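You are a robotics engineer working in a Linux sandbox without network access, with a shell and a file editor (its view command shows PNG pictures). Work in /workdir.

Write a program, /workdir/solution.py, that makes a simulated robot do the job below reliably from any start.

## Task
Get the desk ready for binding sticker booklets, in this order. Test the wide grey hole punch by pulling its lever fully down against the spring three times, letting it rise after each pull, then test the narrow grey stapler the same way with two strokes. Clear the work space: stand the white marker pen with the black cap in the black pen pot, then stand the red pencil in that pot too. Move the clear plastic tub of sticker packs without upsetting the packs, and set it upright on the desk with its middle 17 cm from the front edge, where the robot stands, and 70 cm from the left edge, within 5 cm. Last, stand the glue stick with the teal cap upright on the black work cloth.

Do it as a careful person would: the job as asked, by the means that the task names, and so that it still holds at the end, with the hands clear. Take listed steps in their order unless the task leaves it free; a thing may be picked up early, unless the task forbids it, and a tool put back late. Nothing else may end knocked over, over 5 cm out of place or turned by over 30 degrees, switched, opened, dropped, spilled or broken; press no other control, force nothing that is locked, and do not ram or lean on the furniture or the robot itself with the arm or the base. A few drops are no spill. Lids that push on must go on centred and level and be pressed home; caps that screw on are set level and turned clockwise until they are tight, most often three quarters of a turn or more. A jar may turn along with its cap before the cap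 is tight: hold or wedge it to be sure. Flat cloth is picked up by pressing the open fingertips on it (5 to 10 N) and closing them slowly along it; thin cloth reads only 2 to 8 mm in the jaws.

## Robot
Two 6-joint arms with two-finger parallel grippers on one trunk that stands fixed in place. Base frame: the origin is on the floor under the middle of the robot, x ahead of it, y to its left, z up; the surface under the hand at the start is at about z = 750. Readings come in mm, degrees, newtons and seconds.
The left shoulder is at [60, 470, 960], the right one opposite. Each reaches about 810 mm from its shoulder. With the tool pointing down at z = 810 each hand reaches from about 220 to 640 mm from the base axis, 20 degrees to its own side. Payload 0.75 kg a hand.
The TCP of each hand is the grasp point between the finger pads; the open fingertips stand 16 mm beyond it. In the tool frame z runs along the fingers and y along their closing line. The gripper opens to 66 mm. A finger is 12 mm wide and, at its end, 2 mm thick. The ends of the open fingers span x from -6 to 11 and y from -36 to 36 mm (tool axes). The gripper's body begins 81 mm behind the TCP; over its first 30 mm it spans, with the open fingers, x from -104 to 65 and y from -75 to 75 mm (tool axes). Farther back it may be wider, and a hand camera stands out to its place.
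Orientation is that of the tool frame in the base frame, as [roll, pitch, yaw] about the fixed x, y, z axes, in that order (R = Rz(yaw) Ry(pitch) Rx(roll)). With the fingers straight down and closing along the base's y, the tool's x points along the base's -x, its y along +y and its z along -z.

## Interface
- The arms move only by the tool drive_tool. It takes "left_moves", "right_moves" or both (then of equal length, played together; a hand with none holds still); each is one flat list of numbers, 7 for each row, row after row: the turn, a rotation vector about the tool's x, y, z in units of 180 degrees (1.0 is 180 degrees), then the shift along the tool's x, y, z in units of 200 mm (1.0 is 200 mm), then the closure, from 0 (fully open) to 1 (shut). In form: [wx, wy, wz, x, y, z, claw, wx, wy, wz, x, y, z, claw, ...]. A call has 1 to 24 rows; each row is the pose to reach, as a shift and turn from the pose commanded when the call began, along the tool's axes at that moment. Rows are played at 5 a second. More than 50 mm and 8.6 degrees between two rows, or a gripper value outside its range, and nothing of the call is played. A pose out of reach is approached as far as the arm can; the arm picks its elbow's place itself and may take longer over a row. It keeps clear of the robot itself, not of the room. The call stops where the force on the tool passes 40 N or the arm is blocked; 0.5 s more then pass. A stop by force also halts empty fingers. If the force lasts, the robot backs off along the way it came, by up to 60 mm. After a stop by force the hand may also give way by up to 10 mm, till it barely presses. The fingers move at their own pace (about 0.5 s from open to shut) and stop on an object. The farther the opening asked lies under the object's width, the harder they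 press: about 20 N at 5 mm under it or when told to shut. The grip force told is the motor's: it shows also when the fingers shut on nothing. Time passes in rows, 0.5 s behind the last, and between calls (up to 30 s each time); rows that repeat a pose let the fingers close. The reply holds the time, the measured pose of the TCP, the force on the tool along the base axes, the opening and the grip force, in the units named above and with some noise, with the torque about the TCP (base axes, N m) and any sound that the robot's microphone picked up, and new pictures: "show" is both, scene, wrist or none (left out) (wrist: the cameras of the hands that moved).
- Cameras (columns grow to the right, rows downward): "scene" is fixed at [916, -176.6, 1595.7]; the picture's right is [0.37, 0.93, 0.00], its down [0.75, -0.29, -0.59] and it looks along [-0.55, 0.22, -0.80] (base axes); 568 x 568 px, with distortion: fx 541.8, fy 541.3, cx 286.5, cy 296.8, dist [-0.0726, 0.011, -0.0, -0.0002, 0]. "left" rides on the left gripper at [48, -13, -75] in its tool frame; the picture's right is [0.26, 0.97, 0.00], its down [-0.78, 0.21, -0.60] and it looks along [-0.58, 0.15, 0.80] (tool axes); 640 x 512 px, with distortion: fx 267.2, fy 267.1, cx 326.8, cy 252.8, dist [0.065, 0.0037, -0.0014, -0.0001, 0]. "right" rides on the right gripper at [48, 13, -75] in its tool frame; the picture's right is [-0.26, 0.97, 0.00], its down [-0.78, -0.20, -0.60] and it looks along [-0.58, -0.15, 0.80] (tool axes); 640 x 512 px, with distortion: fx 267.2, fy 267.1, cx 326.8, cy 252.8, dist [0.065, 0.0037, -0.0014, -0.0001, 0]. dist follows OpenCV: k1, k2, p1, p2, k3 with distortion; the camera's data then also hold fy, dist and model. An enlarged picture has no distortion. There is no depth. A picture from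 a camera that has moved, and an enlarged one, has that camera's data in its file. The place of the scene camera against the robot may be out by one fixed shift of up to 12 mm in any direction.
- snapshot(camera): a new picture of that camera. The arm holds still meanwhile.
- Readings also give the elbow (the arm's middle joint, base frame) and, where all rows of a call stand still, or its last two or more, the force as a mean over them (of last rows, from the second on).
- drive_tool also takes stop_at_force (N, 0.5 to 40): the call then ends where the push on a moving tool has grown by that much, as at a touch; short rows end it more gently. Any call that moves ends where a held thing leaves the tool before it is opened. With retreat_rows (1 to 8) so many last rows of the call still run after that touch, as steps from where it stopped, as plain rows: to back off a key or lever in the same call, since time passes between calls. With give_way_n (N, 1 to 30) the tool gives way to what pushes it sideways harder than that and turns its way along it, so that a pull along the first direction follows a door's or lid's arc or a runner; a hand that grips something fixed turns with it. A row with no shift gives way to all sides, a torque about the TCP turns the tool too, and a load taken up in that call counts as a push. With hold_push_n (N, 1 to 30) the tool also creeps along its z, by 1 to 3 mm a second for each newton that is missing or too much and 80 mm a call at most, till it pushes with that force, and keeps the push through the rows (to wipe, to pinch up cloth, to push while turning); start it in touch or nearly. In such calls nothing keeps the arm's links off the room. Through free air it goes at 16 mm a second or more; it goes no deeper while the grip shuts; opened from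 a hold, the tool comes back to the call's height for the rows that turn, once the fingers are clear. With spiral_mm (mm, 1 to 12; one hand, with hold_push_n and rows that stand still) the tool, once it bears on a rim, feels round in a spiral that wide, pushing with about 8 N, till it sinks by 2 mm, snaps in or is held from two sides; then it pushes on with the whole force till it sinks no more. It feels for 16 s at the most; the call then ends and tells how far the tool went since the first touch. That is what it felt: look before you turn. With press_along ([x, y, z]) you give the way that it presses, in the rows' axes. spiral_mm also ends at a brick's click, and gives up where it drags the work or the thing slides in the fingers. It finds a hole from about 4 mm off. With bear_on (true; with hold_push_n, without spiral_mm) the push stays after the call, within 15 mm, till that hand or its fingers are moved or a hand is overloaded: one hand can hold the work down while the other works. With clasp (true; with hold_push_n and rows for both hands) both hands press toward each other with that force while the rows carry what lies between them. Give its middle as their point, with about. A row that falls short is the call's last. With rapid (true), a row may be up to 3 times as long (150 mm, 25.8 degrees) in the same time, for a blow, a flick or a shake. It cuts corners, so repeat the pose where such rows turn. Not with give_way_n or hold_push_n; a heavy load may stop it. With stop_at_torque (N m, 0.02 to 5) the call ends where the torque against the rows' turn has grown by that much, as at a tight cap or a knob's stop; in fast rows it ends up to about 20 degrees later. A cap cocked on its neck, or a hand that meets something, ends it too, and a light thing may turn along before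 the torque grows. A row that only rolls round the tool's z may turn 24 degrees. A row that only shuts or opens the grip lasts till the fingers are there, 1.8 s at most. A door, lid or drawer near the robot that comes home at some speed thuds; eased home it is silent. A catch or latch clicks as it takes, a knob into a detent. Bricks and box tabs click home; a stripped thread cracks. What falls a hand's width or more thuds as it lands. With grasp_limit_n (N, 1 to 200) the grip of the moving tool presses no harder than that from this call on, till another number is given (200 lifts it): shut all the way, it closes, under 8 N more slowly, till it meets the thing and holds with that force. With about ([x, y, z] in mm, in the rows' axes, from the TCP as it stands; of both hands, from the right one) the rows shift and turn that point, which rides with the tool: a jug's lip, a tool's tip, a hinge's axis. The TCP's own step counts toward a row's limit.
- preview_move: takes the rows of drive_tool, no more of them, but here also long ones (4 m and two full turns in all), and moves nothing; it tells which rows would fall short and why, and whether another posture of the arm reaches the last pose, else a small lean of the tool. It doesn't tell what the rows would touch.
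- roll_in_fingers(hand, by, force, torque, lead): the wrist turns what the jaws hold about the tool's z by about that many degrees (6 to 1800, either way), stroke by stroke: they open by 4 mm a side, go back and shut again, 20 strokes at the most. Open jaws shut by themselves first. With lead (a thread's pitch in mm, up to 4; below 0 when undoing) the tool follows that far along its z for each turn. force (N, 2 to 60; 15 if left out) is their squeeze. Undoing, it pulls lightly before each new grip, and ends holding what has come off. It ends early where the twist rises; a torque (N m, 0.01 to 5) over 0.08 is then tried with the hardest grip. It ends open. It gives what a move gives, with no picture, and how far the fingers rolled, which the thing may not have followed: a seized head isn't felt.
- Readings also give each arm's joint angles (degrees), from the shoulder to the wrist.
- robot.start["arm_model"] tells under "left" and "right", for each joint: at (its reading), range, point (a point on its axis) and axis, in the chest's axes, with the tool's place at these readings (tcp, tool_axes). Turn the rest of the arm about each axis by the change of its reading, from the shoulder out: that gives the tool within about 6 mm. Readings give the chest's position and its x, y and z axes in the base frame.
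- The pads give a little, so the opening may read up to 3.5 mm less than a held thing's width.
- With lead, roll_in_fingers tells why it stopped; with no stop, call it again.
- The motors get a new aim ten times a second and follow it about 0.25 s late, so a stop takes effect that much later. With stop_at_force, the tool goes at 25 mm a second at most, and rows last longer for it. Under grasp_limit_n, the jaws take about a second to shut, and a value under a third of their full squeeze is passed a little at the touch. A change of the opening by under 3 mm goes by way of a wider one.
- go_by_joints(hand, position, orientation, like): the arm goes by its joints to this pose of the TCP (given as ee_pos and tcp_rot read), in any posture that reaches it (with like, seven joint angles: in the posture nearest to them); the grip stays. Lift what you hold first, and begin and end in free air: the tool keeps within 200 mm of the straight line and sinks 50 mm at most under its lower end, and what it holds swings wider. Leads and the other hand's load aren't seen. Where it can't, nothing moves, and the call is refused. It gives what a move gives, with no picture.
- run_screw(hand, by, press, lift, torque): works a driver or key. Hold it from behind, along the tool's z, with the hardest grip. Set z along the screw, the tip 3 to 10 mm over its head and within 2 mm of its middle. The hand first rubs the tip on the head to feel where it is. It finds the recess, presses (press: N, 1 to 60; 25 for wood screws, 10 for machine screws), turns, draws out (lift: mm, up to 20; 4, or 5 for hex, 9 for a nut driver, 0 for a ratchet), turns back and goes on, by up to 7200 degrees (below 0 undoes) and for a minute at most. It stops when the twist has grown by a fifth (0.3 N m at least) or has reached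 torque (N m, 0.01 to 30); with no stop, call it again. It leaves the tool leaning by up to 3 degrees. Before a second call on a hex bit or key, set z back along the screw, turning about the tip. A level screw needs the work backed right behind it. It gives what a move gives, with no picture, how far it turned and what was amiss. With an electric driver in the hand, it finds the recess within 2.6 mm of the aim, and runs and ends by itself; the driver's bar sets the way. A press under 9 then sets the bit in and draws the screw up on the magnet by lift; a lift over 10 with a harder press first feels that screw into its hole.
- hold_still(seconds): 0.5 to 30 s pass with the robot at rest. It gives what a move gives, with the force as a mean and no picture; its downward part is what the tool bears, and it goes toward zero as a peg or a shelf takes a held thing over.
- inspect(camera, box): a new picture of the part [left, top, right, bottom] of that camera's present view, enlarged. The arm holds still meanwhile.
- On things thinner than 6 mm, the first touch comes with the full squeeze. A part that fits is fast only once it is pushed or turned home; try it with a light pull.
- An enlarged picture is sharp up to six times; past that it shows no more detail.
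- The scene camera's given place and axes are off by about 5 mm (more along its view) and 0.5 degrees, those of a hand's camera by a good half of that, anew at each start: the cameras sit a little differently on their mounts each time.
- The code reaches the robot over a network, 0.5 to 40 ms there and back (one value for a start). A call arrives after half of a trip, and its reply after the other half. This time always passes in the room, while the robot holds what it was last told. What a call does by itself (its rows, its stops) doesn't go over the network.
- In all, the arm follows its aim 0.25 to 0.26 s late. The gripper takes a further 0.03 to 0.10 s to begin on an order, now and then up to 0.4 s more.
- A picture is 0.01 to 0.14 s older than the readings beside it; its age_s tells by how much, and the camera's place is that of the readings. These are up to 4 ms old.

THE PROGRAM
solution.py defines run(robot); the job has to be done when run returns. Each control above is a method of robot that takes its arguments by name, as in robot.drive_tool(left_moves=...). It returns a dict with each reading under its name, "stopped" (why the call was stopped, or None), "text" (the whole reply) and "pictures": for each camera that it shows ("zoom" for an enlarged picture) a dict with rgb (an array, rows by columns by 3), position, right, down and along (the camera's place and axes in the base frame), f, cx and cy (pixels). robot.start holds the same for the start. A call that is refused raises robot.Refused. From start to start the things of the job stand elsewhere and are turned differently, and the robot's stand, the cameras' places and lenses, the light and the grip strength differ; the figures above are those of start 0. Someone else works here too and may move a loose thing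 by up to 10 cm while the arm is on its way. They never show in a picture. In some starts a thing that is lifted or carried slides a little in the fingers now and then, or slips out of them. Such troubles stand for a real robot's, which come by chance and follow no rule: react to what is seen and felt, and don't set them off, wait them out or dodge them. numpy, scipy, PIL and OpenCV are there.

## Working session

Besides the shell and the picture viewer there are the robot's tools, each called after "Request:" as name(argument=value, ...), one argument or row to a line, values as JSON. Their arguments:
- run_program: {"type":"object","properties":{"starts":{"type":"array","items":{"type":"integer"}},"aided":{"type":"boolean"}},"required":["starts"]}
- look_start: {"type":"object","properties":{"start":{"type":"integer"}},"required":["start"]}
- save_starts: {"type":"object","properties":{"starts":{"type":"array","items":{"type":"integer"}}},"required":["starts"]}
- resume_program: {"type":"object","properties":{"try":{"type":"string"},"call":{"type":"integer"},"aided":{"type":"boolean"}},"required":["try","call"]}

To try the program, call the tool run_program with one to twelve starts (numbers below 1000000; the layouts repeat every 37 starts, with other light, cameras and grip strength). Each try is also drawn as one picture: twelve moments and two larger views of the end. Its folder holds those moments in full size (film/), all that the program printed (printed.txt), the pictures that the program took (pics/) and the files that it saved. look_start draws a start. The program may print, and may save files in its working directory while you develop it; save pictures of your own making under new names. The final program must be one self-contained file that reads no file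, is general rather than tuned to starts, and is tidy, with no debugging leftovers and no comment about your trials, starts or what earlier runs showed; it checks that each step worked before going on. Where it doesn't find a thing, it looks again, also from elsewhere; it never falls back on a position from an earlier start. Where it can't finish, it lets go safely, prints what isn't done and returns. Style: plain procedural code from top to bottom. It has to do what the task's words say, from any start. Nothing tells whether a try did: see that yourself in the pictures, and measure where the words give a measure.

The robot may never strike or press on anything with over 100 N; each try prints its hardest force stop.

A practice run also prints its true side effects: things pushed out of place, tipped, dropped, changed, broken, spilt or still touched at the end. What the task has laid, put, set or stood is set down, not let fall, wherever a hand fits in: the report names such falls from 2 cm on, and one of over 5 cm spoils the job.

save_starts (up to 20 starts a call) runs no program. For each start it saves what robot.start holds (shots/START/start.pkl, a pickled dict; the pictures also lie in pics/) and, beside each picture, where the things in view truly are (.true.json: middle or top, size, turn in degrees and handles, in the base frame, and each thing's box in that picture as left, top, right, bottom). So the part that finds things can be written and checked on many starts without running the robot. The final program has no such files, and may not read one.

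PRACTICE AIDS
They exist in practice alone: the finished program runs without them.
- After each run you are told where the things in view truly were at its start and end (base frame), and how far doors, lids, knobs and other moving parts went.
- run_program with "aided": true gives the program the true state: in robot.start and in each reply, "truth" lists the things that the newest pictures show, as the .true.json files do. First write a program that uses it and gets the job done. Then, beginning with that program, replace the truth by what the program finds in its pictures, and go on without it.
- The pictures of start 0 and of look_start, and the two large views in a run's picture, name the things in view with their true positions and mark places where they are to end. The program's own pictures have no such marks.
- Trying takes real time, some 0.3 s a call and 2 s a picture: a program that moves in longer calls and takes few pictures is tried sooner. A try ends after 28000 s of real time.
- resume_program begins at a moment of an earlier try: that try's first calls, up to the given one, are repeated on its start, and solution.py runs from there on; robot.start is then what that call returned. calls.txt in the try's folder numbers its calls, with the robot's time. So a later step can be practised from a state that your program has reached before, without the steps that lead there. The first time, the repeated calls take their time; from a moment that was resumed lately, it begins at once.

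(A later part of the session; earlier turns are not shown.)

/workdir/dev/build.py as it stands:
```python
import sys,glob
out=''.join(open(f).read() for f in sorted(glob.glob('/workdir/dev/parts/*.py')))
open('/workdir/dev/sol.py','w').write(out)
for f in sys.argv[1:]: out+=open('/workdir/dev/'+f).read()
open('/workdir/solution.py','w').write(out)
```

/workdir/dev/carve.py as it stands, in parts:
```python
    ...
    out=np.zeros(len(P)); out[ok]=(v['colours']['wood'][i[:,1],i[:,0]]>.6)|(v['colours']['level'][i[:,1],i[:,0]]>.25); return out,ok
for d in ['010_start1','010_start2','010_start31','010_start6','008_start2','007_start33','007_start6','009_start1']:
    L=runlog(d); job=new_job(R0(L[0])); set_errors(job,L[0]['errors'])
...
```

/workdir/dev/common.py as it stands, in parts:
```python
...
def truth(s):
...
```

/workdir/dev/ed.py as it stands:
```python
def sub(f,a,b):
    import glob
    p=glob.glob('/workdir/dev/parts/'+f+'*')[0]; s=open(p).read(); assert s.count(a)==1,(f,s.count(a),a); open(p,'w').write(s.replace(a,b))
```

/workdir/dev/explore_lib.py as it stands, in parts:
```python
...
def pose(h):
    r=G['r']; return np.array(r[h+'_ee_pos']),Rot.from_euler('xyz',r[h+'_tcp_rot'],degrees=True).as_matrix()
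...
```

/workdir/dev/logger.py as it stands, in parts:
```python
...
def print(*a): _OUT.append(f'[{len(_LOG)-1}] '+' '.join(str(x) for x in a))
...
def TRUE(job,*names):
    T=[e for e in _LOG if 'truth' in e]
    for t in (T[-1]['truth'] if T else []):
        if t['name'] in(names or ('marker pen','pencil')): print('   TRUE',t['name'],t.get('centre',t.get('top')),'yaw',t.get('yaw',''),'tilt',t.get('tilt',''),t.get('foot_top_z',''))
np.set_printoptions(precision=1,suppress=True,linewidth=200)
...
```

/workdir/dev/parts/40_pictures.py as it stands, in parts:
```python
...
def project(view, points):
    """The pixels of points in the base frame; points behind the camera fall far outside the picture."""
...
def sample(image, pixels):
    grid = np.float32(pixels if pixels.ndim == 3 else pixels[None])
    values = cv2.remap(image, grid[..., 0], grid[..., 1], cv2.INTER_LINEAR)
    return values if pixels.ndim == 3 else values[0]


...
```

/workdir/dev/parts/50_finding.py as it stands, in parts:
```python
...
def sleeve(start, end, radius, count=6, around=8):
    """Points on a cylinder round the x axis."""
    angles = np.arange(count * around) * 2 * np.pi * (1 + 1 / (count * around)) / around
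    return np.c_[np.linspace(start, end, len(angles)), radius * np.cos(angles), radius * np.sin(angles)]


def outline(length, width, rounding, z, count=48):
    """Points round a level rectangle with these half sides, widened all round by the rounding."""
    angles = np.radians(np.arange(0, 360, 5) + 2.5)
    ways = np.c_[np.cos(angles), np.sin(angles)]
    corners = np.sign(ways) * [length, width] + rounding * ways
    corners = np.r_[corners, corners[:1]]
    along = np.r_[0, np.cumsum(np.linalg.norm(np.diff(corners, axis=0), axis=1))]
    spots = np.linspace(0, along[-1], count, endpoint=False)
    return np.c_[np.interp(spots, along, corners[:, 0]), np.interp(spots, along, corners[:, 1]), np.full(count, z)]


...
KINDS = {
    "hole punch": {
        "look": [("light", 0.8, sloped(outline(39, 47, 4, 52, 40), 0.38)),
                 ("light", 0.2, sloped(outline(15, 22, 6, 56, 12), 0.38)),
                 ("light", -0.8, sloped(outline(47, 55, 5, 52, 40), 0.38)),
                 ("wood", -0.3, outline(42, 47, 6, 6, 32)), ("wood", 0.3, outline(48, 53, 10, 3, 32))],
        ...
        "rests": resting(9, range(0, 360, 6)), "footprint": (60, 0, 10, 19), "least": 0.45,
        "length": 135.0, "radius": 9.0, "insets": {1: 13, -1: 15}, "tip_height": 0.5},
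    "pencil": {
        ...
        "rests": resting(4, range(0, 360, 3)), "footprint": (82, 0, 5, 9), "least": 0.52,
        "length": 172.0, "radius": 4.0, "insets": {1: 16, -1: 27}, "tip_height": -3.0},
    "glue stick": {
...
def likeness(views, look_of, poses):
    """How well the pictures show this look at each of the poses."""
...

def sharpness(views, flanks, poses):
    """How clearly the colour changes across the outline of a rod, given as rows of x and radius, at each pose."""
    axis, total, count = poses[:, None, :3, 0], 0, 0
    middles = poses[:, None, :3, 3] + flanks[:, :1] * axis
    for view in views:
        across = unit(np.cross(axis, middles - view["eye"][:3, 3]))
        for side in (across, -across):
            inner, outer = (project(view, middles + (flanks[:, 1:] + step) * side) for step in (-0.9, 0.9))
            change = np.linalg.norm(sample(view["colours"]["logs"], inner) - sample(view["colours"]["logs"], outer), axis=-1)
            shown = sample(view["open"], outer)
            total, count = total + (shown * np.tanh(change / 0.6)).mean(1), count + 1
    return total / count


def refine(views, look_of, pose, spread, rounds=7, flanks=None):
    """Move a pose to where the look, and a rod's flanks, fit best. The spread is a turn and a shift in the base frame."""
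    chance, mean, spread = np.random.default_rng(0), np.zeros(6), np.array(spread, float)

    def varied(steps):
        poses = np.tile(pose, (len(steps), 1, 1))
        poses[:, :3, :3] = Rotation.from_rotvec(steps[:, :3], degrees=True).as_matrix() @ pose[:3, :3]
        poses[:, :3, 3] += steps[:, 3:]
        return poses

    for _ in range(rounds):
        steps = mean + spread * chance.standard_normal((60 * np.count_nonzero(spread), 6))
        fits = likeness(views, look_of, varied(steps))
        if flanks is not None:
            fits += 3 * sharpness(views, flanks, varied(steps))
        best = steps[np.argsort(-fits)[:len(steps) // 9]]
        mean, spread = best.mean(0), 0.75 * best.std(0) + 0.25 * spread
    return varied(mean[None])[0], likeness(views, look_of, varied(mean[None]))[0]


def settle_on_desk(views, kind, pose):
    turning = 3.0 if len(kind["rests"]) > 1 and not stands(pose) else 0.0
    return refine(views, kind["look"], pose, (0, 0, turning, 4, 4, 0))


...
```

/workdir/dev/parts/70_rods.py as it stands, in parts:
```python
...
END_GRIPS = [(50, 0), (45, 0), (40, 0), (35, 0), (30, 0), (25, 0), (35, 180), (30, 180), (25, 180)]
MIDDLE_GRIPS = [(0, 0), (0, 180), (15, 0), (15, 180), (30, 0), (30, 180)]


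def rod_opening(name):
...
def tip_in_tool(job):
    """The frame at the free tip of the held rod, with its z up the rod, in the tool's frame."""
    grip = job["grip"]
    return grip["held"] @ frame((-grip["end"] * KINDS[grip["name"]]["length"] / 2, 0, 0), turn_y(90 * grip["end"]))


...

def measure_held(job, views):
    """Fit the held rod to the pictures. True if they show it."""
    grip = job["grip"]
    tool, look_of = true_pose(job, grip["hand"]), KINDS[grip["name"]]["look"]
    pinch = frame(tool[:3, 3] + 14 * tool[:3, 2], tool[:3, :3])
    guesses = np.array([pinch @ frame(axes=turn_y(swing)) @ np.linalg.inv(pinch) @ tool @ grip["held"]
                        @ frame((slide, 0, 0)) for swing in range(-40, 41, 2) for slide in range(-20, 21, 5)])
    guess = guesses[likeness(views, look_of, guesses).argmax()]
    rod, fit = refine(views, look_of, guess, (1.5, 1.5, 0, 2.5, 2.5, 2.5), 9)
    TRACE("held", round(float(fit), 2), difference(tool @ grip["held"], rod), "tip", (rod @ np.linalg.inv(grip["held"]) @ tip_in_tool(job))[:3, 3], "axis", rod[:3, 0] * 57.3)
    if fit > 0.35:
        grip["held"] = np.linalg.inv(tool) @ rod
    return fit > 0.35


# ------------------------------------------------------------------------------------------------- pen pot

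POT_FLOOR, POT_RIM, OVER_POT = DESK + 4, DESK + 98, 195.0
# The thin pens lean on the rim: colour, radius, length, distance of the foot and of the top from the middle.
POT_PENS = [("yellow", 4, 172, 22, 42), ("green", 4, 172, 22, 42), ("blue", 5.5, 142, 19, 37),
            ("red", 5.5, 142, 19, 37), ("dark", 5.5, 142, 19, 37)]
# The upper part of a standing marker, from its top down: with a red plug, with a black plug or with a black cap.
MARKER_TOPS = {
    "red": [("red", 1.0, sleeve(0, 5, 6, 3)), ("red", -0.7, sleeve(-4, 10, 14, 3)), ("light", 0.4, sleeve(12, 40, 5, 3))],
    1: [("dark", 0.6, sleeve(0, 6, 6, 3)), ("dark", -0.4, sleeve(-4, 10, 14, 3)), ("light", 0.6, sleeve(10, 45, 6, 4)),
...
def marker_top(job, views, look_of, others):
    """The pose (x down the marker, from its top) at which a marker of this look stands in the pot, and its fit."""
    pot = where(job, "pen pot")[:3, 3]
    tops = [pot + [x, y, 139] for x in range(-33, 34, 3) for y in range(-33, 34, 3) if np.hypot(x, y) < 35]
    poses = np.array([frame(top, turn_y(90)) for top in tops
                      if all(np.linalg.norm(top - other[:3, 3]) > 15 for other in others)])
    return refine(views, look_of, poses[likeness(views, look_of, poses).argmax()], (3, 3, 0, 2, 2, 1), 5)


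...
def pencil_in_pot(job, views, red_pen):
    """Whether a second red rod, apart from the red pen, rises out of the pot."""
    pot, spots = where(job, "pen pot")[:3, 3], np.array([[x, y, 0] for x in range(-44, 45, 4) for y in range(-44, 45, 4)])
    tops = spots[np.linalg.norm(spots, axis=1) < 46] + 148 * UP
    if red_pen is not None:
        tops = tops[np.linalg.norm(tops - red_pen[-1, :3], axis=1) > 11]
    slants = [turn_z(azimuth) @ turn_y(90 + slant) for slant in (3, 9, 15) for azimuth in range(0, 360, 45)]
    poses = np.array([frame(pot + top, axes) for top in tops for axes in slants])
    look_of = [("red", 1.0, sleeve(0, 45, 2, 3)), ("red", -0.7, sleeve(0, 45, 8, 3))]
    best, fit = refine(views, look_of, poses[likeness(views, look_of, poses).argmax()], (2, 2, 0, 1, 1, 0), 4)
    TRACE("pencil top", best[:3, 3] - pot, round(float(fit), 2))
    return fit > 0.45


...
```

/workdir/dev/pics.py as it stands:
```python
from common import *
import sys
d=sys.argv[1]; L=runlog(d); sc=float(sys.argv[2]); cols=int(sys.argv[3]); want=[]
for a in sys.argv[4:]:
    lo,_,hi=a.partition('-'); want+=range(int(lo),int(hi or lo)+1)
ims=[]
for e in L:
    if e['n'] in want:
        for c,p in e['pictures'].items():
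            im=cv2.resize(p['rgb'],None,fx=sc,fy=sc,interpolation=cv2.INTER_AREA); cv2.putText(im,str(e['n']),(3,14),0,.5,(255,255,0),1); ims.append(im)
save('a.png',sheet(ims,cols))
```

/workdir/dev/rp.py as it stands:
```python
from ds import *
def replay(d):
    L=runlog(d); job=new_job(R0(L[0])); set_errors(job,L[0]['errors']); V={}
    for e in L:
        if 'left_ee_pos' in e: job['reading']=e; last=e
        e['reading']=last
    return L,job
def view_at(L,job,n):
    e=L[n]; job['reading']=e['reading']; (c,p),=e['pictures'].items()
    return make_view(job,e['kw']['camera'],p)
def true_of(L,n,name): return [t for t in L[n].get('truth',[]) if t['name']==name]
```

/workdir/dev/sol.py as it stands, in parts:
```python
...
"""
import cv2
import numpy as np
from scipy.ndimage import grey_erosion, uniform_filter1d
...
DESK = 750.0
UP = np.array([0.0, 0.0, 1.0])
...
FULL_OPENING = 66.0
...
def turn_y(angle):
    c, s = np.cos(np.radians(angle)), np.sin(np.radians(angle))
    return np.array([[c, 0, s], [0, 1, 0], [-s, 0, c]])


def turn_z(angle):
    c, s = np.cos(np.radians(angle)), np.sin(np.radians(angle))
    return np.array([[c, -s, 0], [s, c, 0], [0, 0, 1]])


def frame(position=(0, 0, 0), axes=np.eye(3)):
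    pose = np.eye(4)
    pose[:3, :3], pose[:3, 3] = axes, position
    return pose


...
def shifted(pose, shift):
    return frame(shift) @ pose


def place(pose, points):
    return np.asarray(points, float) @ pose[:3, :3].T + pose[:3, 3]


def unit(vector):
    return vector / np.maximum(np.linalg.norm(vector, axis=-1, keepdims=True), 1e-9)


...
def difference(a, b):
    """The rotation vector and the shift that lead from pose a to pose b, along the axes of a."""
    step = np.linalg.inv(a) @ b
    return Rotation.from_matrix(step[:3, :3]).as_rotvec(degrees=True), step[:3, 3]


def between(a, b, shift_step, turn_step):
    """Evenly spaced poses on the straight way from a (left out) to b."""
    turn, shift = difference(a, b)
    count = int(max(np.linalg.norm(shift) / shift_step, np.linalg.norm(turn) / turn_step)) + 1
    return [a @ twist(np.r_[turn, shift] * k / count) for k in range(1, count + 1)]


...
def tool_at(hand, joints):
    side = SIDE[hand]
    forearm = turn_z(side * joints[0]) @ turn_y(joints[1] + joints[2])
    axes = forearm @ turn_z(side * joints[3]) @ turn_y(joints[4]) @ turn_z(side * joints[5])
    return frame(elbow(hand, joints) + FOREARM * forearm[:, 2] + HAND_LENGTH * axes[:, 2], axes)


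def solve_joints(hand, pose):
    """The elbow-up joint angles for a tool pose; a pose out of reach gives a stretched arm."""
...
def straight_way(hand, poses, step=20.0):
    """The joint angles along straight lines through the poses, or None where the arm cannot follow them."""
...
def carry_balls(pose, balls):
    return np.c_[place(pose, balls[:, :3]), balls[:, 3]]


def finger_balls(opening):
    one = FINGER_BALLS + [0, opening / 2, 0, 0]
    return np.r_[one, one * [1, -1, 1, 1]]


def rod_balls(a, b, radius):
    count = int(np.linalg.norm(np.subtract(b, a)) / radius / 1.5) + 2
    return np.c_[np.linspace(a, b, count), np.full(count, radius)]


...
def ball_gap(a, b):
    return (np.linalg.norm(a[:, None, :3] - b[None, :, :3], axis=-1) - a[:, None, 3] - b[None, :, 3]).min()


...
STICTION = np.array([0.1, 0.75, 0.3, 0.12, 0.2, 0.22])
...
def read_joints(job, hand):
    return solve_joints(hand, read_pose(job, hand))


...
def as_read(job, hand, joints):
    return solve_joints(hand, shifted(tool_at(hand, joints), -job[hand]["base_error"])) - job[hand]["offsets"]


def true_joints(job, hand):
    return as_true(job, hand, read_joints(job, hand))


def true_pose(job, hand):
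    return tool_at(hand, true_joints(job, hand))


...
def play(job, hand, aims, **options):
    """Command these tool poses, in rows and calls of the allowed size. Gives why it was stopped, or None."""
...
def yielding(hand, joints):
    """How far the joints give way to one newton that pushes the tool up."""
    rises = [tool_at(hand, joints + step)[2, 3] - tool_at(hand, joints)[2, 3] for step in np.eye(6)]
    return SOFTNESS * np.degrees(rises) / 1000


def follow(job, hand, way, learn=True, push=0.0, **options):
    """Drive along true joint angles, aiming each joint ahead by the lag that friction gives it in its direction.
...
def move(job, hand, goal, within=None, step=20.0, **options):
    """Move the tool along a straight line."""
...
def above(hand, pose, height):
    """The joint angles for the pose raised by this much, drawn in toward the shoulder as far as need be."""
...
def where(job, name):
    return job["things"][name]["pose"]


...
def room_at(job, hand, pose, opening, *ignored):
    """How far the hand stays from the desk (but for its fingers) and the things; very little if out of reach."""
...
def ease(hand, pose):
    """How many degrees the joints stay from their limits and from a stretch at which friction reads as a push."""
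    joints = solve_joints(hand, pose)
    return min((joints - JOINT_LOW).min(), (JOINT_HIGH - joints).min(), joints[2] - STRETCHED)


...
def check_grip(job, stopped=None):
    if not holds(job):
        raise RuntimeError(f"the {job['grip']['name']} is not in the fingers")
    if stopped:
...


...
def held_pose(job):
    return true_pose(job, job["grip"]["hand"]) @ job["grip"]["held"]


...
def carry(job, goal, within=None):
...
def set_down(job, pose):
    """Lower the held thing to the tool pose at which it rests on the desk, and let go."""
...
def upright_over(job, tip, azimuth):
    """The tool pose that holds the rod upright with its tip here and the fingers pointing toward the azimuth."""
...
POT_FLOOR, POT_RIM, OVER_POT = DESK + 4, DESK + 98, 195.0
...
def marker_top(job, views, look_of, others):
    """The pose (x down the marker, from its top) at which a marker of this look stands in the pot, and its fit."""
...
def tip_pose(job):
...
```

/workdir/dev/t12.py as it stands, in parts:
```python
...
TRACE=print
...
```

View /workdir/viz/a.png

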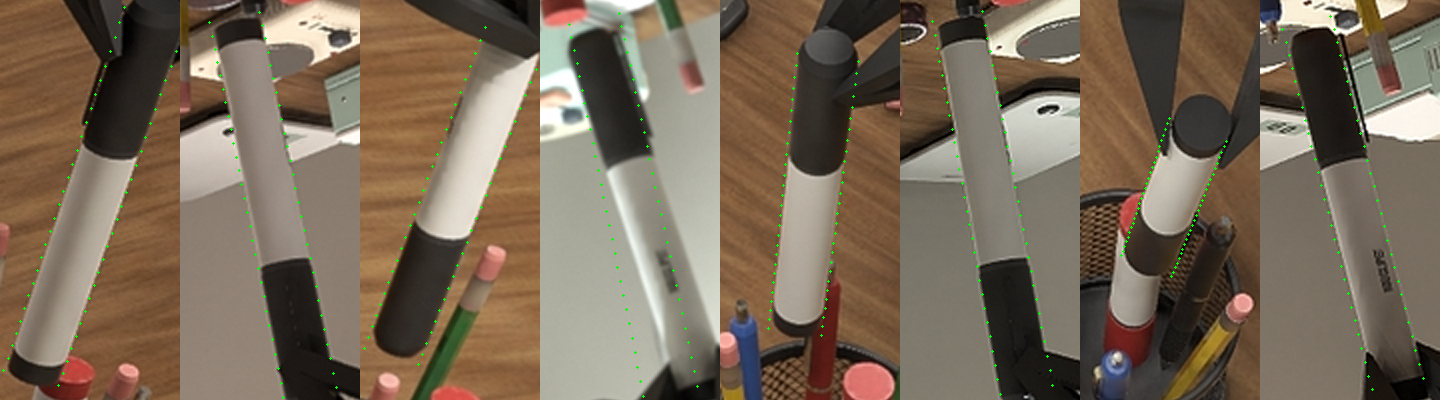

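```bash
cd /workdir/dev; python3 - <<'E'
from ed import sub
import re
p='/workdir/dev/parts/50_finding.py'; s=open(p).read()
a=s.index('def sharpness'); b=s.index('def settle_on_desk')
s=s[:a]+'''def sharpness(views, flanks, poses):
    """How clearly the colour changes across the outline of a rod, given as rows of x and radius, at each pose."""
    axis, total, count = poses[:, None, :3, 0], 0, 0
    middles = poses[:, None, :3, 3] + flanks[:, :1] * axis
    for view in views:
        across = unit(np.cross(axis, middles - view["eye"][:3, 3]))
        for side in (across, -across):
            inner, outer = (project(view, middles + (flanks[:, 1:] + step) * side) for step in (-0.9, 0.9))
            change = sample(view["colours"]["logs"], inner) - sample(view["colours"]["logs"], outer)
            shown = sample(view["open"], outer)
            total = total + (shown * np.tanh(np.linalg.norm(change, axis=-1) / 0.6)).sum(1)
            count = count + shown.sum(1)
    return total / np.maximum(count, len(flanks))


def refine(worth, pose, spread, rounds=7):
    """Move a pose to where it is worth most. The spread is a turn and a shift along the base's axes."""
    chance, mean, spread = np.random.default_rng(0), np.zeros(6), np.array(spread, float)

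    def varied(steps):
        poses = np.tile(pose, (len(steps), 1, 1))
        poses[:, :3, :3] = Rotation.from_rotvec(steps[:, :3], degrees=True).as_matrix() @ pose[:3, :3]
        poses[:, :3, 3] += steps[:, 3:]
        return poses

    for _ in range(rounds):
        steps = mean + spread * chance.standard_normal((60 * np.count_nonzero(spread), 6))
        best = steps[np.argsort(-worth(varied(steps)))[:len(steps) // 9]]
        mean, spread = best.mean(0), 0.75 * best.std(0) + 0.25 * spread
    return varied(mean[None])[0], worth(varied(mean[None]))[0]


'''+s[b:]
s=s.replace('return refine(views, kind["look"], pose, (0, 0, turning, 4, 4, 0))','return refine(partial(likeness, views, kind["look"]), pose, (0, 0, turning, 4, 4, 0))')
s=s.replace('''"length": 135.0, "radius": 9.0, "insets": {1: 13, -1: 15}, "tip_height": 0.5},''','''"length": 135.0, "radius": 9.0, "insets": {1: 13, -1: 15}, "tip_height": 1.0,
        "flanks": np.r_[flanks(-63, -20, 8.8), flanks(-15, 64, 8.3)],
        "held_look": [("dark", 0.6, np.r_[sleeve(-65, -20, 6, 4), sleeve(62, 66, 6, 1)]),
                      ("dark", -0.3, np.r_[sleeve(-65, -20, 14, 4), sleeve(-80, -72, 5, 1), sleeve(72, 80, 5, 1)]),
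                      ("dark", -0.2, np.r_[sleeve(-13, -5, 5, 2), sleeve(48, 56, 5, 2)]),
                      ("wood", -0.4, sleeve(-15, 58, 5)), ("light", 0.2, sleeve(-15, 58, 5))]},''')
s=s.replace('''"length": 172.0, "radius": 4.0, "insets": {1: 16, -1: 27}, "tip_height": -3.0},''','''"length": 172.0, "radius": 4.0, "insets": {1: 16, -1: 27}, "tip_height": -1.0, "flanks": flanks(-67, 62, 3.7)},''')
s=s.replace('''def outline(''','''def flanks(start, end, radius):
    xs = np.arange(start, end, 4.0)
    return np.c_[xs, np.full(len(xs), radius)]


def outline(''')
open(p,'w').write(s)
sub('10','import cv2\n','from functools import partial\n\nimport cv2\n')
p='/workdir/dev/parts/70_rods.py'; s=open(p).read()
a=s.index('def measure_held'); b=s.index('# ------------------------------------------------------------------------------------------------- pen pot')
s=s[:a]+'''def measure_held(job, views):
    """Fit the held rod, which may have swung or slid between the pads, to the pictures. True if they show it."""
    grip, kind = job["grip"], KINDS[job["grip"]["name"]]
    tool, look_of = true_pose(job, grip["hand"]), kind.get("held_look", kind["look"])
    pinch, expected = frame(place(tool, PINCH), tool[:3, :3]), held_pose(job)

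    def worth(poses):
        held = np.linalg.inv(pinch) @ poses
        moved = (np.linalg.inv(poses) @ pinch - np.linalg.inv(expected) @ pinch)[:, :3, 3]
        strain = np.c_[held[:, 1, 3] / 2, held[:, 1, 0] / 0.025, moved[:, 0] / 5, np.hypot(*moved[:, 1:].T) / 2.5]
        return (2 * likeness(views, look_of, poses) + 3 * sharpness(views, kind["flanks"], poses)
                - 0.06 * np.log1p(strain ** 2).sum(1))

    guesses = np.array([pinch @ frame(axes=turn_y(swing)) @ np.linalg.inv(pinch) @ expected @ frame((slide, 0, 0))
                        for swing in np.arange(-40, 40, 1.0) for slide in range(-20, 21, 5)])
    rod, _ = refine(worth, guesses[worth(guesses).argmax()], (1, 1, 0, 2, 2, 2), 9)
    seen = likeness(views, look_of, rod[None])[0] > 0.2 and sharpness(views, kind["flanks"], rod[None])[0] > 0.35
    TRACE("held", seen, likeness(views, look_of, rod[None]) * 10, sharpness(views, kind["flanks"], rod[None]) * 10, difference(expected, rod), "tip", (rod @ np.linalg.inv(grip["held"]) @ tip_in_tool(job))[:3, 3], "axis", rod[:2, 0] * 57.3)
    if seen:
        grip["held"] = np.linalg.inv(tool) @ rod
    return seen


'''+s[b:]
s=s.replace('''MIDDLE_GRIPS = [(0, 0), (0, 180), (15, 0), (15, 180), (30, 0), (30, 180)]
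''','''MIDDLE_GRIPS = [(0, 0), (0, 180), (15, 0), (15, 180), (30, 0), (30, 180)]
FINGER_CORNERS, PINCH = {0: (11, 0, 16), 180: (-6, 0, 16)}, (2, 0, 12)
''')
s=s.replace('return refine(views, look_of, poses[likeness(views, look_of, poses).argmax()], (3, 3, 0, 2, 2, 1), 5)','return refine(partial(likeness, views, look_of), poses[likeness(views, look_of, poses).argmax()], (3, 3, 0, 2, 2, 1), 5)')
s=s.replace('best, fit = refine(views, look_of, poses[','best, fit = refine(partial(likeness, views, look_of), poses[')
open(p,'w').write(s)
E
python3 build.py; cat > t13.py <<'E'
from rp import *
ims=[]
for d,nm,ns in(('010_start1','m',(30,36,39)),('010_start2','m',(30,33,36)),('010_start6','m',(53,61,64)),('010_start31','m',(29,32,35)),('010_start1','p',(71,74,77)),('010_start2','p',(67,71,74)),('010_start6','p',(168,171,174))):
    L,job=replay(d); name,tn={'m':('marker','marker pen'),'p':('pencil','pencil')}[nm]
    tp=[t for e in L[:12] for t in e.get('truth',[]) if t['name']=='pen pot' and 'top' in t][-1]['top']
    V=[view_at(L,job,n) for n in ((10,11) if d!='010_start6' else (9,10))]
    pot=settle_on_desk(V,KINDS['pen pot'],frame((tp[0]+2,tp[1]+2,750)))[0]; off=(pot[:3,3]-tp)*[1,1,0]
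    # held from the last take
    k=max(e['n'] for e in L[:ns[0]] if 'take' in e['stack']); job['reading']=L[k]; tool=true_pose(job,'left')
    f=[l for l in open(f'/workdir/runs/{d}/out.txt') if f"fit ['{name}']" in l and int(l[1:l.index(']')])<k][-1]
    xyz=[float(x) for x in f.split('[')[3].split(']')[0].split()]; yaw=float(f.split(']')[3].split()[0])
    held=np.linalg.inv(tool)@frame(xyz,turn_z(yaw)); al=unit(held[:3,0]*[1,0,1]); held=frame(held[:3,3]*[1,0,1],np.c_[al,[0,1,0],np.cross(al,[0,1,0])])
    job['grip']={'name':name,'hand':'left','held':held,'end':np.sign(place(np.linalg.inv(held),[0,0,16])[0])}
    for n in ns:
        V=[view_at(L,job,n),view_at(L,job,n+1)]
        t=max(true_of(L,n,tn)+true_of(L,n+1,tn),key=lambda t:t['centre'][2]); c=np.array(t['centre'])+off
        e=held_pose(job); t0=time.time(); ok=measure_held(job,V); p=held_pose(job); kind=KINDS[name]
        print(d[-2:],nm,n,'tilt',t['tilt'],ok,'before',e[:3,3]-c,'after',p[:3,3]-c,'ax',p[:2,0]*57.3*np.sign(p[2,0]),'l %.2f s %.2f'%(likeness(V,kind.get('held_look',kind['look']),p[None])[0],sharpness(V,kind['flanks'],p[None])[0]),'off: l %.2f s %.2f'%(likeness(V,kind.get('held_look',kind['look']),shifted(p,[30,20,0])[None])[0],sharpness(V,kind['flanks'],shifted(p,[30,20,0])[None])[0]),'%.1fs'%(time.time()-t0))
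E
python3 t13.py
```

```text
t1 m 30 tilt 90 True before [-1.8 -1.8  2.9] after [ 2.4 -3.3  1. ] ax [-3.1  3.8] l 0.56 s 0.60 off: l -0.06 s 0.11 0.6s
t1 m 36 tilt 91 True before [ 2.5 -1.9  1. ] after [ 0.9 -0.5 -0.3] ax [-0.3  3.5] l 0.60 s 0.67 off: l -0.12 s 0.11 0.6s
t1 m 39 tilt 91 True before [ 1.4 -0.1 -0.5] after [ 0.6  0.4 -1.5] ax [1.1 3.1] l 0.55 s 0.85 off: l -0.17 s 0.30 0.6s
t2 m 30 tilt 90 True before [ 0.8 -0.9 -1.6] after [ 0.6 -1.  -1.2] ax [0.6 1.2] l 0.51 s 0.73 off: l -0.15 s 0.17 0.6s
t2 m 33 tilt 90 True before [ 0.8 -1.  -0.8] after [ 1.3 -1.  -2.1] ax [-6.1  2.6] l 0.51 s 0.76 off: l -0.17 s 0.19 0.7s
t2 m 36 tilt 89 True before [ 1.2 -1.2 -1.7] after [ 1.5 -0.9 -0.3] ax [-8.   3.9] l 0.34 s 0.68 off: l -0.24 s 0.17 0.5s
t6 m 53 tilt 87 True before [-1.4  0.   1.1] after [ 0.2  0.4 -0.9] ax [ 2.  -1.8] l 0.58 s 0.66 off: l 0.19 s 0.12 0.8s
t6 m 61 tilt 89 True before [-0.1  0.  -1.7] after [ 1.5  0.3 -1.7] ax [2.3 2.5] l 0.51 s 0.78 off: l 0.12 s 0.20 0.8s
t6 m 64 tilt 90 True before [ 0.9  1.  -2.2] after [ 2.4  1.6 -2.6] ax [0.4 1.1] l 0.47 s 0.91 off: l 0.01 s 0.35 0.6s
31 m 29 tilt 94 True before [-1.2 -1.7 -1.4] after [2.  0.6 0.2] ax [-3.6 -2.3] l 0.30 s 0.81 off: l 0.06 s 0.22 0.8s
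31 m 32 tilt 87 True before [ 2.1  0.6 -0.4] after [ 1.4 -0.7  0.4] ax [-0.   5.2] l 0.30 s 0.80 off: l -0.08 s 0.30 0.8s
31 m 35 tilt 87 False before [ 1.5 -0.5  0.4] after [ 1.5 -0.5  0.4] ax [-1.2  6.4] l 0.17 s 0.84 off: l -0.03 s 0.36 0.8s
t1 p 71 tilt 90 True before [-1.8 -1.  -2.6] after [ 0.1 -1.2 -3. ] ax [-0.2 -0.1] l 0.91 s 0.91 off: l 0.08 s 0.04 0.7s
t1 p 74 tilt 90 True before [-0.1 -0.9 -2.3] after [-0.3 -1.3 -2.6] ax [-0.4 -0.2] l 0.92 s 0.89 off: l 0.09 s 0.08 0.7s
t1 p 77 tilt 90 True before [-0.4 -0.6 -3.4] after [-0.5 -0.2 -0.9] ax [-0.2 -0.4] l 0.76 s 0.87 off: l -0.12 s 0.19 0.7s
t2 p 67 tilt 90 True before [-1.2 -0.9 -1.5] after [-0.8 -1.   0.4] ax [-0.8 -0.2] l 0.86 s 0.80 off: l -0.08 s 0.07 0.6s
t2 p 71 tilt 90 True before [-1.  -1.3  0.2] after [-0.7 -0.8  1.3] ax [0.1 0.2] l 0.90 s 0.80 off: l 0.06 s 0.06 0.6s
t2 p 74 tilt 90 True before [-1.1 -1.1  0.9] after [-0.6 -0.7 -0.2] ax [ 0.  -0.3] l 0.93 s 0.85 off: l 0.04 s 0.10 0.6s
t6 p 168 tilt 91 True before [-0.4 -2.7  3.1] after [ 0.5 -0.7  1. ] ax [0.4 0.3] l 0.83 s 0.81 off: l -0.18 s 0.40 0.7s
t6 p 171 tilt 91 True before [0.5 0.4 1.8] after [0.4 0.4 1.6] ax [0.3 0.3] l 0.83 s 0.89 off: l -0.19 s 0.42 0.6s
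t6 p 174 tilt 91 True before [ 0.8 -0.5  1.3] after [ 0.5 -0.7  1.7] ax [1.3 1.4] l 0.76 s 0.93 off: l -0.01 s 0.49 0.7s
```

```bash
cd /workdir/dev; python3 pics.py 010_start6 0.6 4 208-210 223 251 253 255; cp ../viz/a.png ../viz/b.png; python3 -c "
from common import *
for t in truth(1):
    if 'pack' in t['name'] or 'tub' in t['name']: print({k:v for k,v in t.items() if k not in('box','handles')})
" | cut -c1-200 | head -14
```

```text
{'name': 'sticker tub', 'centre': [639.0, 77.0, 783.0], 'size': [219.0, 148.0, 66.0], 'yaw': -135.0, 'tilt': 0, 'foot_top_z': [750.0, 816.0]}
```

View /workdir/viz/a.png

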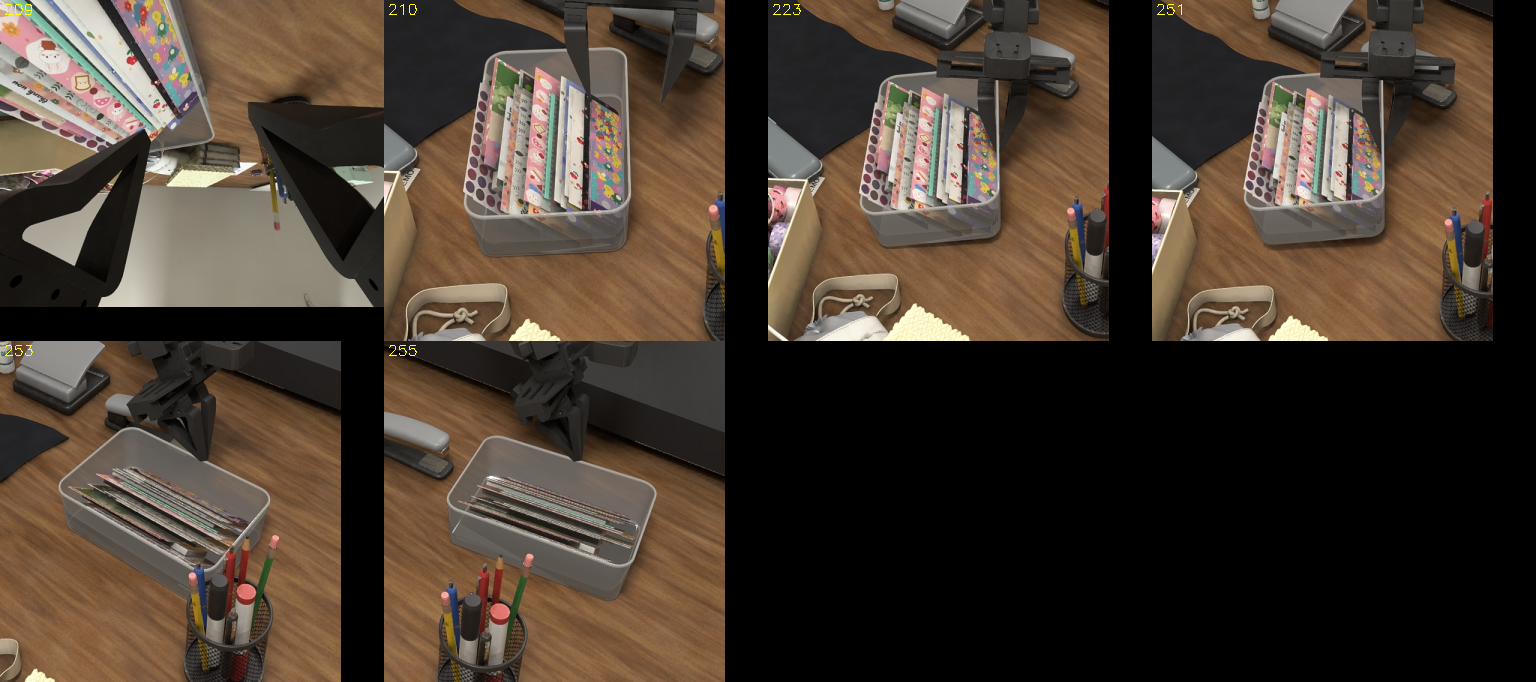

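```bash
cd /workdir/dev; python3 - <<'E'
from ed import sub
import glob
def part(f): return glob.glob('/workdir/dev/parts/'+f+'*')[0]
def swap(f,a,b,new):
    p=part(f); s=open(p).read(); i=s.index(a); j=s.index(b,i) if b else len(s); open(p,'w').write(s[:i]+new+s[j:])
swap('20','FINGER_BALLS = ','# Upright blocks','''FINGER_BALLS = np.array([[2.5 + side * spread, radius, 16 - depth, radius] for side in (-1, 1)
                         for depth, radius, spread in ((2.5, 2.5, 6), (8, 3.5, 5), (15, 5, 5), (24, 7, 5.5),
                                                       (35, 9.5, 6), (49, 12.5, 7), (68, 15, 8))])
HAND_BALLS = np.array([[x, y, -96, 20] for x in (-12, 12) for y in (-56, -28, 0, 28, 56)]
                      + [[50, 13, -86, 15], [50, -13, -86, 15], [28, 0, -108, 18], [-45, 0, -110, 24],
                         [-86, 10, -114, 27], [-86, -10, -114, 27], [0, 0, -130, 36], [0, 0, -165, 32],
                         [0, 0, -200, 34]], float)
''')
sub('30','''"lag": {1: -STICTION, -1: STICTION.copy()}, "offsets": np.zeros(6), "mount_error": np.zeros(6),
                     "base_error": np.zeros(3)}''','''"lag": {1: -STICTION, -1: STICTION}, "weight": 0.0,
                     "offsets": np.zeros(6), "mount_error": np.zeros(6), "base_error": np.zeros(3)}''')
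sub('30','''arm["lag"] = {1: -STICTION, -1: STICTION.copy()}''','''arm["lag"] = {1: -STICTION, -1: STICTION}''')
swap('30','def follow(','def move(','''def follow(job, hand, way, learn=True, push=0.0, **options):
    """Drive along true joint angles, aiming each joint ahead by the lag that friction gives it in its direction.

    The aim also leads by what it takes to bear the weight in the hand, and to end up pressing down with the push.
    """
    arm = job[hand]
    before = read_joints(job, hand)
    way = np.array([as_read(job, hand, joints) for joints in way])
    way = np.r_[way[:-1], [0.3 * way[-2] + 0.7 * way[-1]], way[-1:]]
    leads = [(arm["weight"] - push * k / (len(way) - 1)) * yielding(hand, joints) for k, joints in enumerate(way)]
    lag, aims = before - solve_joints(hand, arm["aim"]) + leads[0], []
    for k in range(1, len(way)):
        step = way[k] - way[k - 1]
        arm["direction"] = np.where(np.abs(step) > 0.012, np.sign(step), arm["direction"])
        lag = np.where(np.abs(step) > 0.012, np.where(step > 0, arm["lag"][1], arm["lag"][-1]), lag)
        if k == 1:
            aims.append(way[0] - lag + leads[0])
        aims.append(way[k] - lag + leads[k])
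    stopped = play(job, hand, [tool_at(hand, joints) for joints in aims + aims[-1:]], **options)
    if learn and not stopped:
        now = read_joints(job, hand)
        stuck = (np.abs(now - before) < 0.03) & (np.abs(way[-1] - now) > 0.08)
        seen = np.clip(now - aims[-1] + leads[-1] - 0.12 * stuck * arm["direction"], -3.5, 3.5)
        lags = {sign: np.where(arm["direction"] == sign, seen, arm["lag"][sign]) for sign in (1, -1)}
        width = np.clip(lags[-1] - lags[1], 0.5 * STICTION, 2.8 * STICTION + 0.2)
        arm["lag"] = {1: np.where(arm["direction"] < 0, lags[-1] - width, lags[1]),
                      -1: np.where(arm["direction"] < 0, lags[-1], lags[1] + width)}
    return stopped


def settle(job, hand, goal, within):
    """Correct the tool until it truly lies this near the goal. It gives up where something holds the tool back."""
    lag, last_miss = job[hand]["lag"], np.inf
    for _ in range(6):
        turn, miss = (np.linalg.norm(part) for part in difference(true_pose(job, hand), goal))
        if miss < within and turn < within / 2:
            return
        if miss > max(7, 0.8 * last_miss) or follow(job, hand, [true_joints(job, hand), solve_joints(hand, goal)]):
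            job[hand]["lag"] = lag
            return
        last_miss = miss


''')
swap('30','def set_fingers',None,'''def bearing(job, hand):
    """The upward force on the tool, with the joints' friction in it."""
    return job["reading"][hand + "_ft_force"][2]


def ease_off(job, hand):
    """Where the tool presses down harder than a touch, raise its aim by as much."""
    if bearing(job, hand) > TOUCH:
        aim = solve_joints(hand, job[hand]["aim"])
        play(job, hand, [tool_at(hand, aim + (bearing(job, hand) - TOUCH + 3) * yielding(hand, aim))] * 2)


def touch_down(job, hand, goal):
    """Lower the tool in short steps until it is at the goal or bears on something."""
    for pose in between(true_pose(job, hand), goal, 7, 5):
        if bearing(job, hand) > TOUCH or move(job, hand, pose, step=3.0, learn=False):
            break
    ease_off(job, hand)


def set_fingers(job, hand, opening):
    """Open or shut the fingers; a stop halts them, so they are then told again."""
    job[hand]["closure"] = float(np.clip(1 - opening / FULL_OPENING, 0, 1))
    if play(job, hand, [job[hand]["aim"]] * 3):
        play(job, hand, [job[hand]["aim"]] * 3)
''')
sub('30','''newton metre
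''','''newton metre
TOUCH = 13.0  # newtons: more than friction alone shows while the tool goes down
''')
sub('65','''        raise RuntimeError(f"the fingers did not get round the {name}")
''','''        raise RuntimeError(f"the fingers did not get round the {name}")
    ease_off(job, hand)
''')
sub('65','''    job["grip"] = None
    set_fingers''','''    job["grip"], job[hand]["weight"] = None, 0.0
    set_fingers''')
sub('65','''    check_grip(job, move(job, hand, shifted(pose, 10 * UP), within=2.0, step=8.0))
    check_grip(job, move(job, hand, pose, step=3.0, learn=False, push=2.0))
''','''    touch_down(job, hand, pose)
    job[hand]["weight"] = 0.0
    if bearing(job, hand) < TOUCH - 4:
        move(job, hand, shifted(pose, -0.5 * UP), step=3.0, learn=False, push=2.0)
        ease_off(job, hand)
''')
sub('65','''carry(job, tool_at(hand, above(hand, rest, 35)))''','''carry(job, shifted(rest, 25 * UP), within=2.0)''')
sub('70','''    return frame(corner - axes @ [6 * np.cos(np.radians(roll)), 0, 16], axes)''','''    return frame(corner - axes @ FINGER_CORNERS[roll], axes)''')
sub('70','''        carry(job, shifted(laid, 35 * UP))
        set_down(job, shifted(laid, 2 * UP))''','''        carry(job, shifted(laid, 25 * UP), within=2.0)
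        set_down(job, shifted(laid, 1.5 * UP))''')
sub('70','''> 0.2 and sharpness(views, kind["flanks"], rod[None])[0] > 0.35''','''> 0.1 and sharpness(views, kind["flanks"], rod[None])[0] > 0.48''')
swap('70','def marker_top','def pot_contents','''def marker_top(job, views, look_of, others):
    """The pose (x down the marker, from its top) at which a marker of this look stands in the pot, and its fit."""
    pot = where(job, "pen pot")[:3, 3]

    def worth(poses):
        slant = np.degrees(np.hypot(poses[:, 0, 0], poses[:, 1, 0]))
        return likeness(views, look_of, poses) + 2 * sharpness(views, flanks(2, 75, 8.5), poses) - 0.05 * np.log1p(slant ** 2)

    tops = [pot + [x, y, 139] for x in range(-33, 34, 3) for y in range(-33, 34, 3) if np.hypot(x, y) < 35]
    poses = np.array([frame(top, turn_y(90)) for top in tops
                      if all(np.linalg.norm(top - other[:3, 3]) > 15 for other in others)])
    top, _ = refine(worth, poses[likeness(views, look_of, poses).argmax()], (4, 4, 0, 2, 2, 1), 7)
    return top, likeness(views, look_of, top[None])[0]


''')
sub('70','rod_balls([6, 0, 0], [100, 0, 0], 9.5)','rod_balls([7, 0, 0], [126, 0, 0], 9.0)')
swap('70','def plan_entry','def tip_pose','''def free_spots(contents, radius, floor):
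    """A few of the spots in the pot at which an upright rod reaches down this far most freely, with their gaps."""
    spots = np.array([[x, y, 0] for x in np.arange(-33, 33, 1.5) for y in np.arange(-33, 33, 1.5)])
    beside = contents[contents[:, 2] > floor - 4]
    gaps = (np.linalg.norm(spots[:, None, :2] - beside[:, :2], axis=-1) - beside[:, 3]).min(1)
    gaps, chosen = np.minimum(gaps, POT_RADIUS - np.linalg.norm(spots, axis=1)) - radius, []
    for _ in range(12):
        chosen.append((spots[gaps.argmax()], gaps.max()))
        gaps[np.linalg.norm(spots - chosen[-1][0], axis=1) < 2.5] = -99
    return chosen


def plan_entry(job, refused):
    """Where in the pot to stand the held rod, how low to let go and where the fingers point, so as to touch nothing."""
    grip, pot = job["grip"], where(job, "pen pot")[:3, 3]
    hand, options = grip["hand"], []
    contents = np.concatenate([np.c_[outline(0, 0, POT_RADIUS + 3, 97), np.full(48, 3)], *job["contents"].values(), *refused])
    tall = contents[contents[:, 2] > 90]
    tall[:, 3] += 3 * (tall[:, 2] > 150)
    entries = [(spot, gap, drop) for drop in (4, 9, 14) for spot, gap in free_spots(contents, grip["width"] / 2, POT_FLOOR + drop)]
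    for azimuth in range(-180, 180, 6):
        low, high = (upright_over(job, pot + height * UP, azimuth) for height in (POT_FLOOR, OVER_POT))
        room = min(room_at(job, hand, pose, grip["width"], "pen pot") for pose in (low, high))
        if room > 5 and straight_way(hand, [high, low]):
            fingers = carry_balls(shifted(low, -pot), np.r_[finger_balls(grip["width"]), finger_balls(grip["width"] + 6), HAND_BALLS])
            comfort = min(ease(hand, low), ease(hand, high), 20) / 3 + min(room, 25) / 5
            for spot, gap, drop in entries:
                finger_gap = ball_gap(fingers + [*spot[:2], drop, 0], tall)
                worth = 2 * min(gap, 4) + min(gap, 9) / 2 + min(finger_gap, 7) + comfort - drop / 4
                options.append((worth, spot, POT_FLOOR + drop, azimuth, gap, finger_gap))
    if not options:
        raise RuntimeError("the hand cannot get over the pen pot")
    TRACE("entry", max(options, key=lambda option: option[0]), len(options))
    return max(options, key=lambda option: option[0])[1:4]


''')
sub('70','''POT_FLOOR, POT_RIM, OVER_POT = DESK + 4, DESK + 98, 195.0''','''POT_RADIUS, POT_FLOOR, POT_RIM, OVER_POT = 37.0, 4.0, 98.0, 195.0''')
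sub('70','''    for height in (153, POT_RIM - DESK):
        goal = pot + entry + height * UP
        stopped = move(job, hand, upright_over(job, goal, azimuth), within=1.5 if height > 150 else None, step=6.0)
''','''    for height in (153, POT_RIM):
        goal = pot + entry + height * UP
        stopped = move(job, hand, upright_over(job, goal, azimuth), within=1.5, step=6.0)
''')
sub('70','''    move(job, hand, upright_over(job, pot + entry + floor * UP, azimuth), step=6.0, learn=False)
    check_grip(job)
''','''    for height in (70, 44):
        move(job, hand, upright_over(job, pot + entry + height * UP, azimuth), step=5.0)
        TRACE("stage", tip_pose(job)[:3, 3] - pot - entry, job["reading"][hand + "_ft_force"])
        if tip_pose(job)[2, 3] > DESK + height + 10:
            return False
    move(job, hand, upright_over(job, pot + entry + floor * UP, azimuth), step=5.0, learn=False)
    check_grip(job)
''')
sub('70','''    return tip_pose(job)[2, 3] < DESK + floor + 12''','''    return tip_pose(job)[2, 3] < DESK + POT_FLOOR + 25''')
sub('70','''grip["width"] + 7, -50''','''grip["width"] + 6, -50''')
E
sed -n '/^def pinches/,/^def plan_tub_way/p' parts/80_tub.py | head -5; cat t12.py | head -30 | cut -c1-220
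```

```text
def pinches(job):
    """The grips by which the tub can be carried level, each as worth, hand and pose; the best comes first."""
    tub, options = where(job, "tub"), []
    for hand in SIDE:
        for lean in range(-30, 31, 10):
from t10 import *
import t2
TRACE=print
for f in (plan_pull,): f.__globals__['TRACE']=lambda *a:print('  ',*a)
ims=[]
for s in map(int,sys.argv[1:]):
    job=layout(s); job['tub_goal']=np.r_[job['goal'],750]
    for n in('marker','pencil'): del job['things'][n]
    note(job,'tub',where(job,'tub')); b=where(job,'tub')@frame((0,-185,0)); job['keep_out']=[(*b[:2,3],heading(b[:2,0]),220,100,0,860)]
    im=draw(job,s); t=time.time()
    for _ in range(2):
      if not pinches(job):
        h,p=plan_pull(job,'tub'); w=pull_way(where(job,'tub'),p); print(s,'pull',h,w,'lean',round(angle_between(p[:3,2],-UP)),solve_joints(h,p)); note(job,'tub',shifted(where(job,'tub'),w*.9))
    try: h,p,z,way=plan_carry(job)
    except RuntimeError as e: print(e); ims.append(im); continue
    J=np.array(straight_way(h,way)); print(s,'carry',h,z,'lean',round(angle_between(p[:3,2],-UP)),J.min(0),J.max(0),'%.1fs'%(time.time()-t))
    held=np.linalg.inv(p)@where(job,'tub'); px=lambda p:(int((750-p[1])*.3),int((900-p[0])*.3))
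    for w in way[::8]+way[-1:]:
        cv2.polylines(im,[np.int32([px(q) for q in place(w@held,outline(89,53.5,21,0))])],True,(200,120,0),1); cv2.circle(im,px(w[:3,3]),2,(0,0,0),-1)
    ims.append(im)
save('a.png',sheet(ims,4))
```

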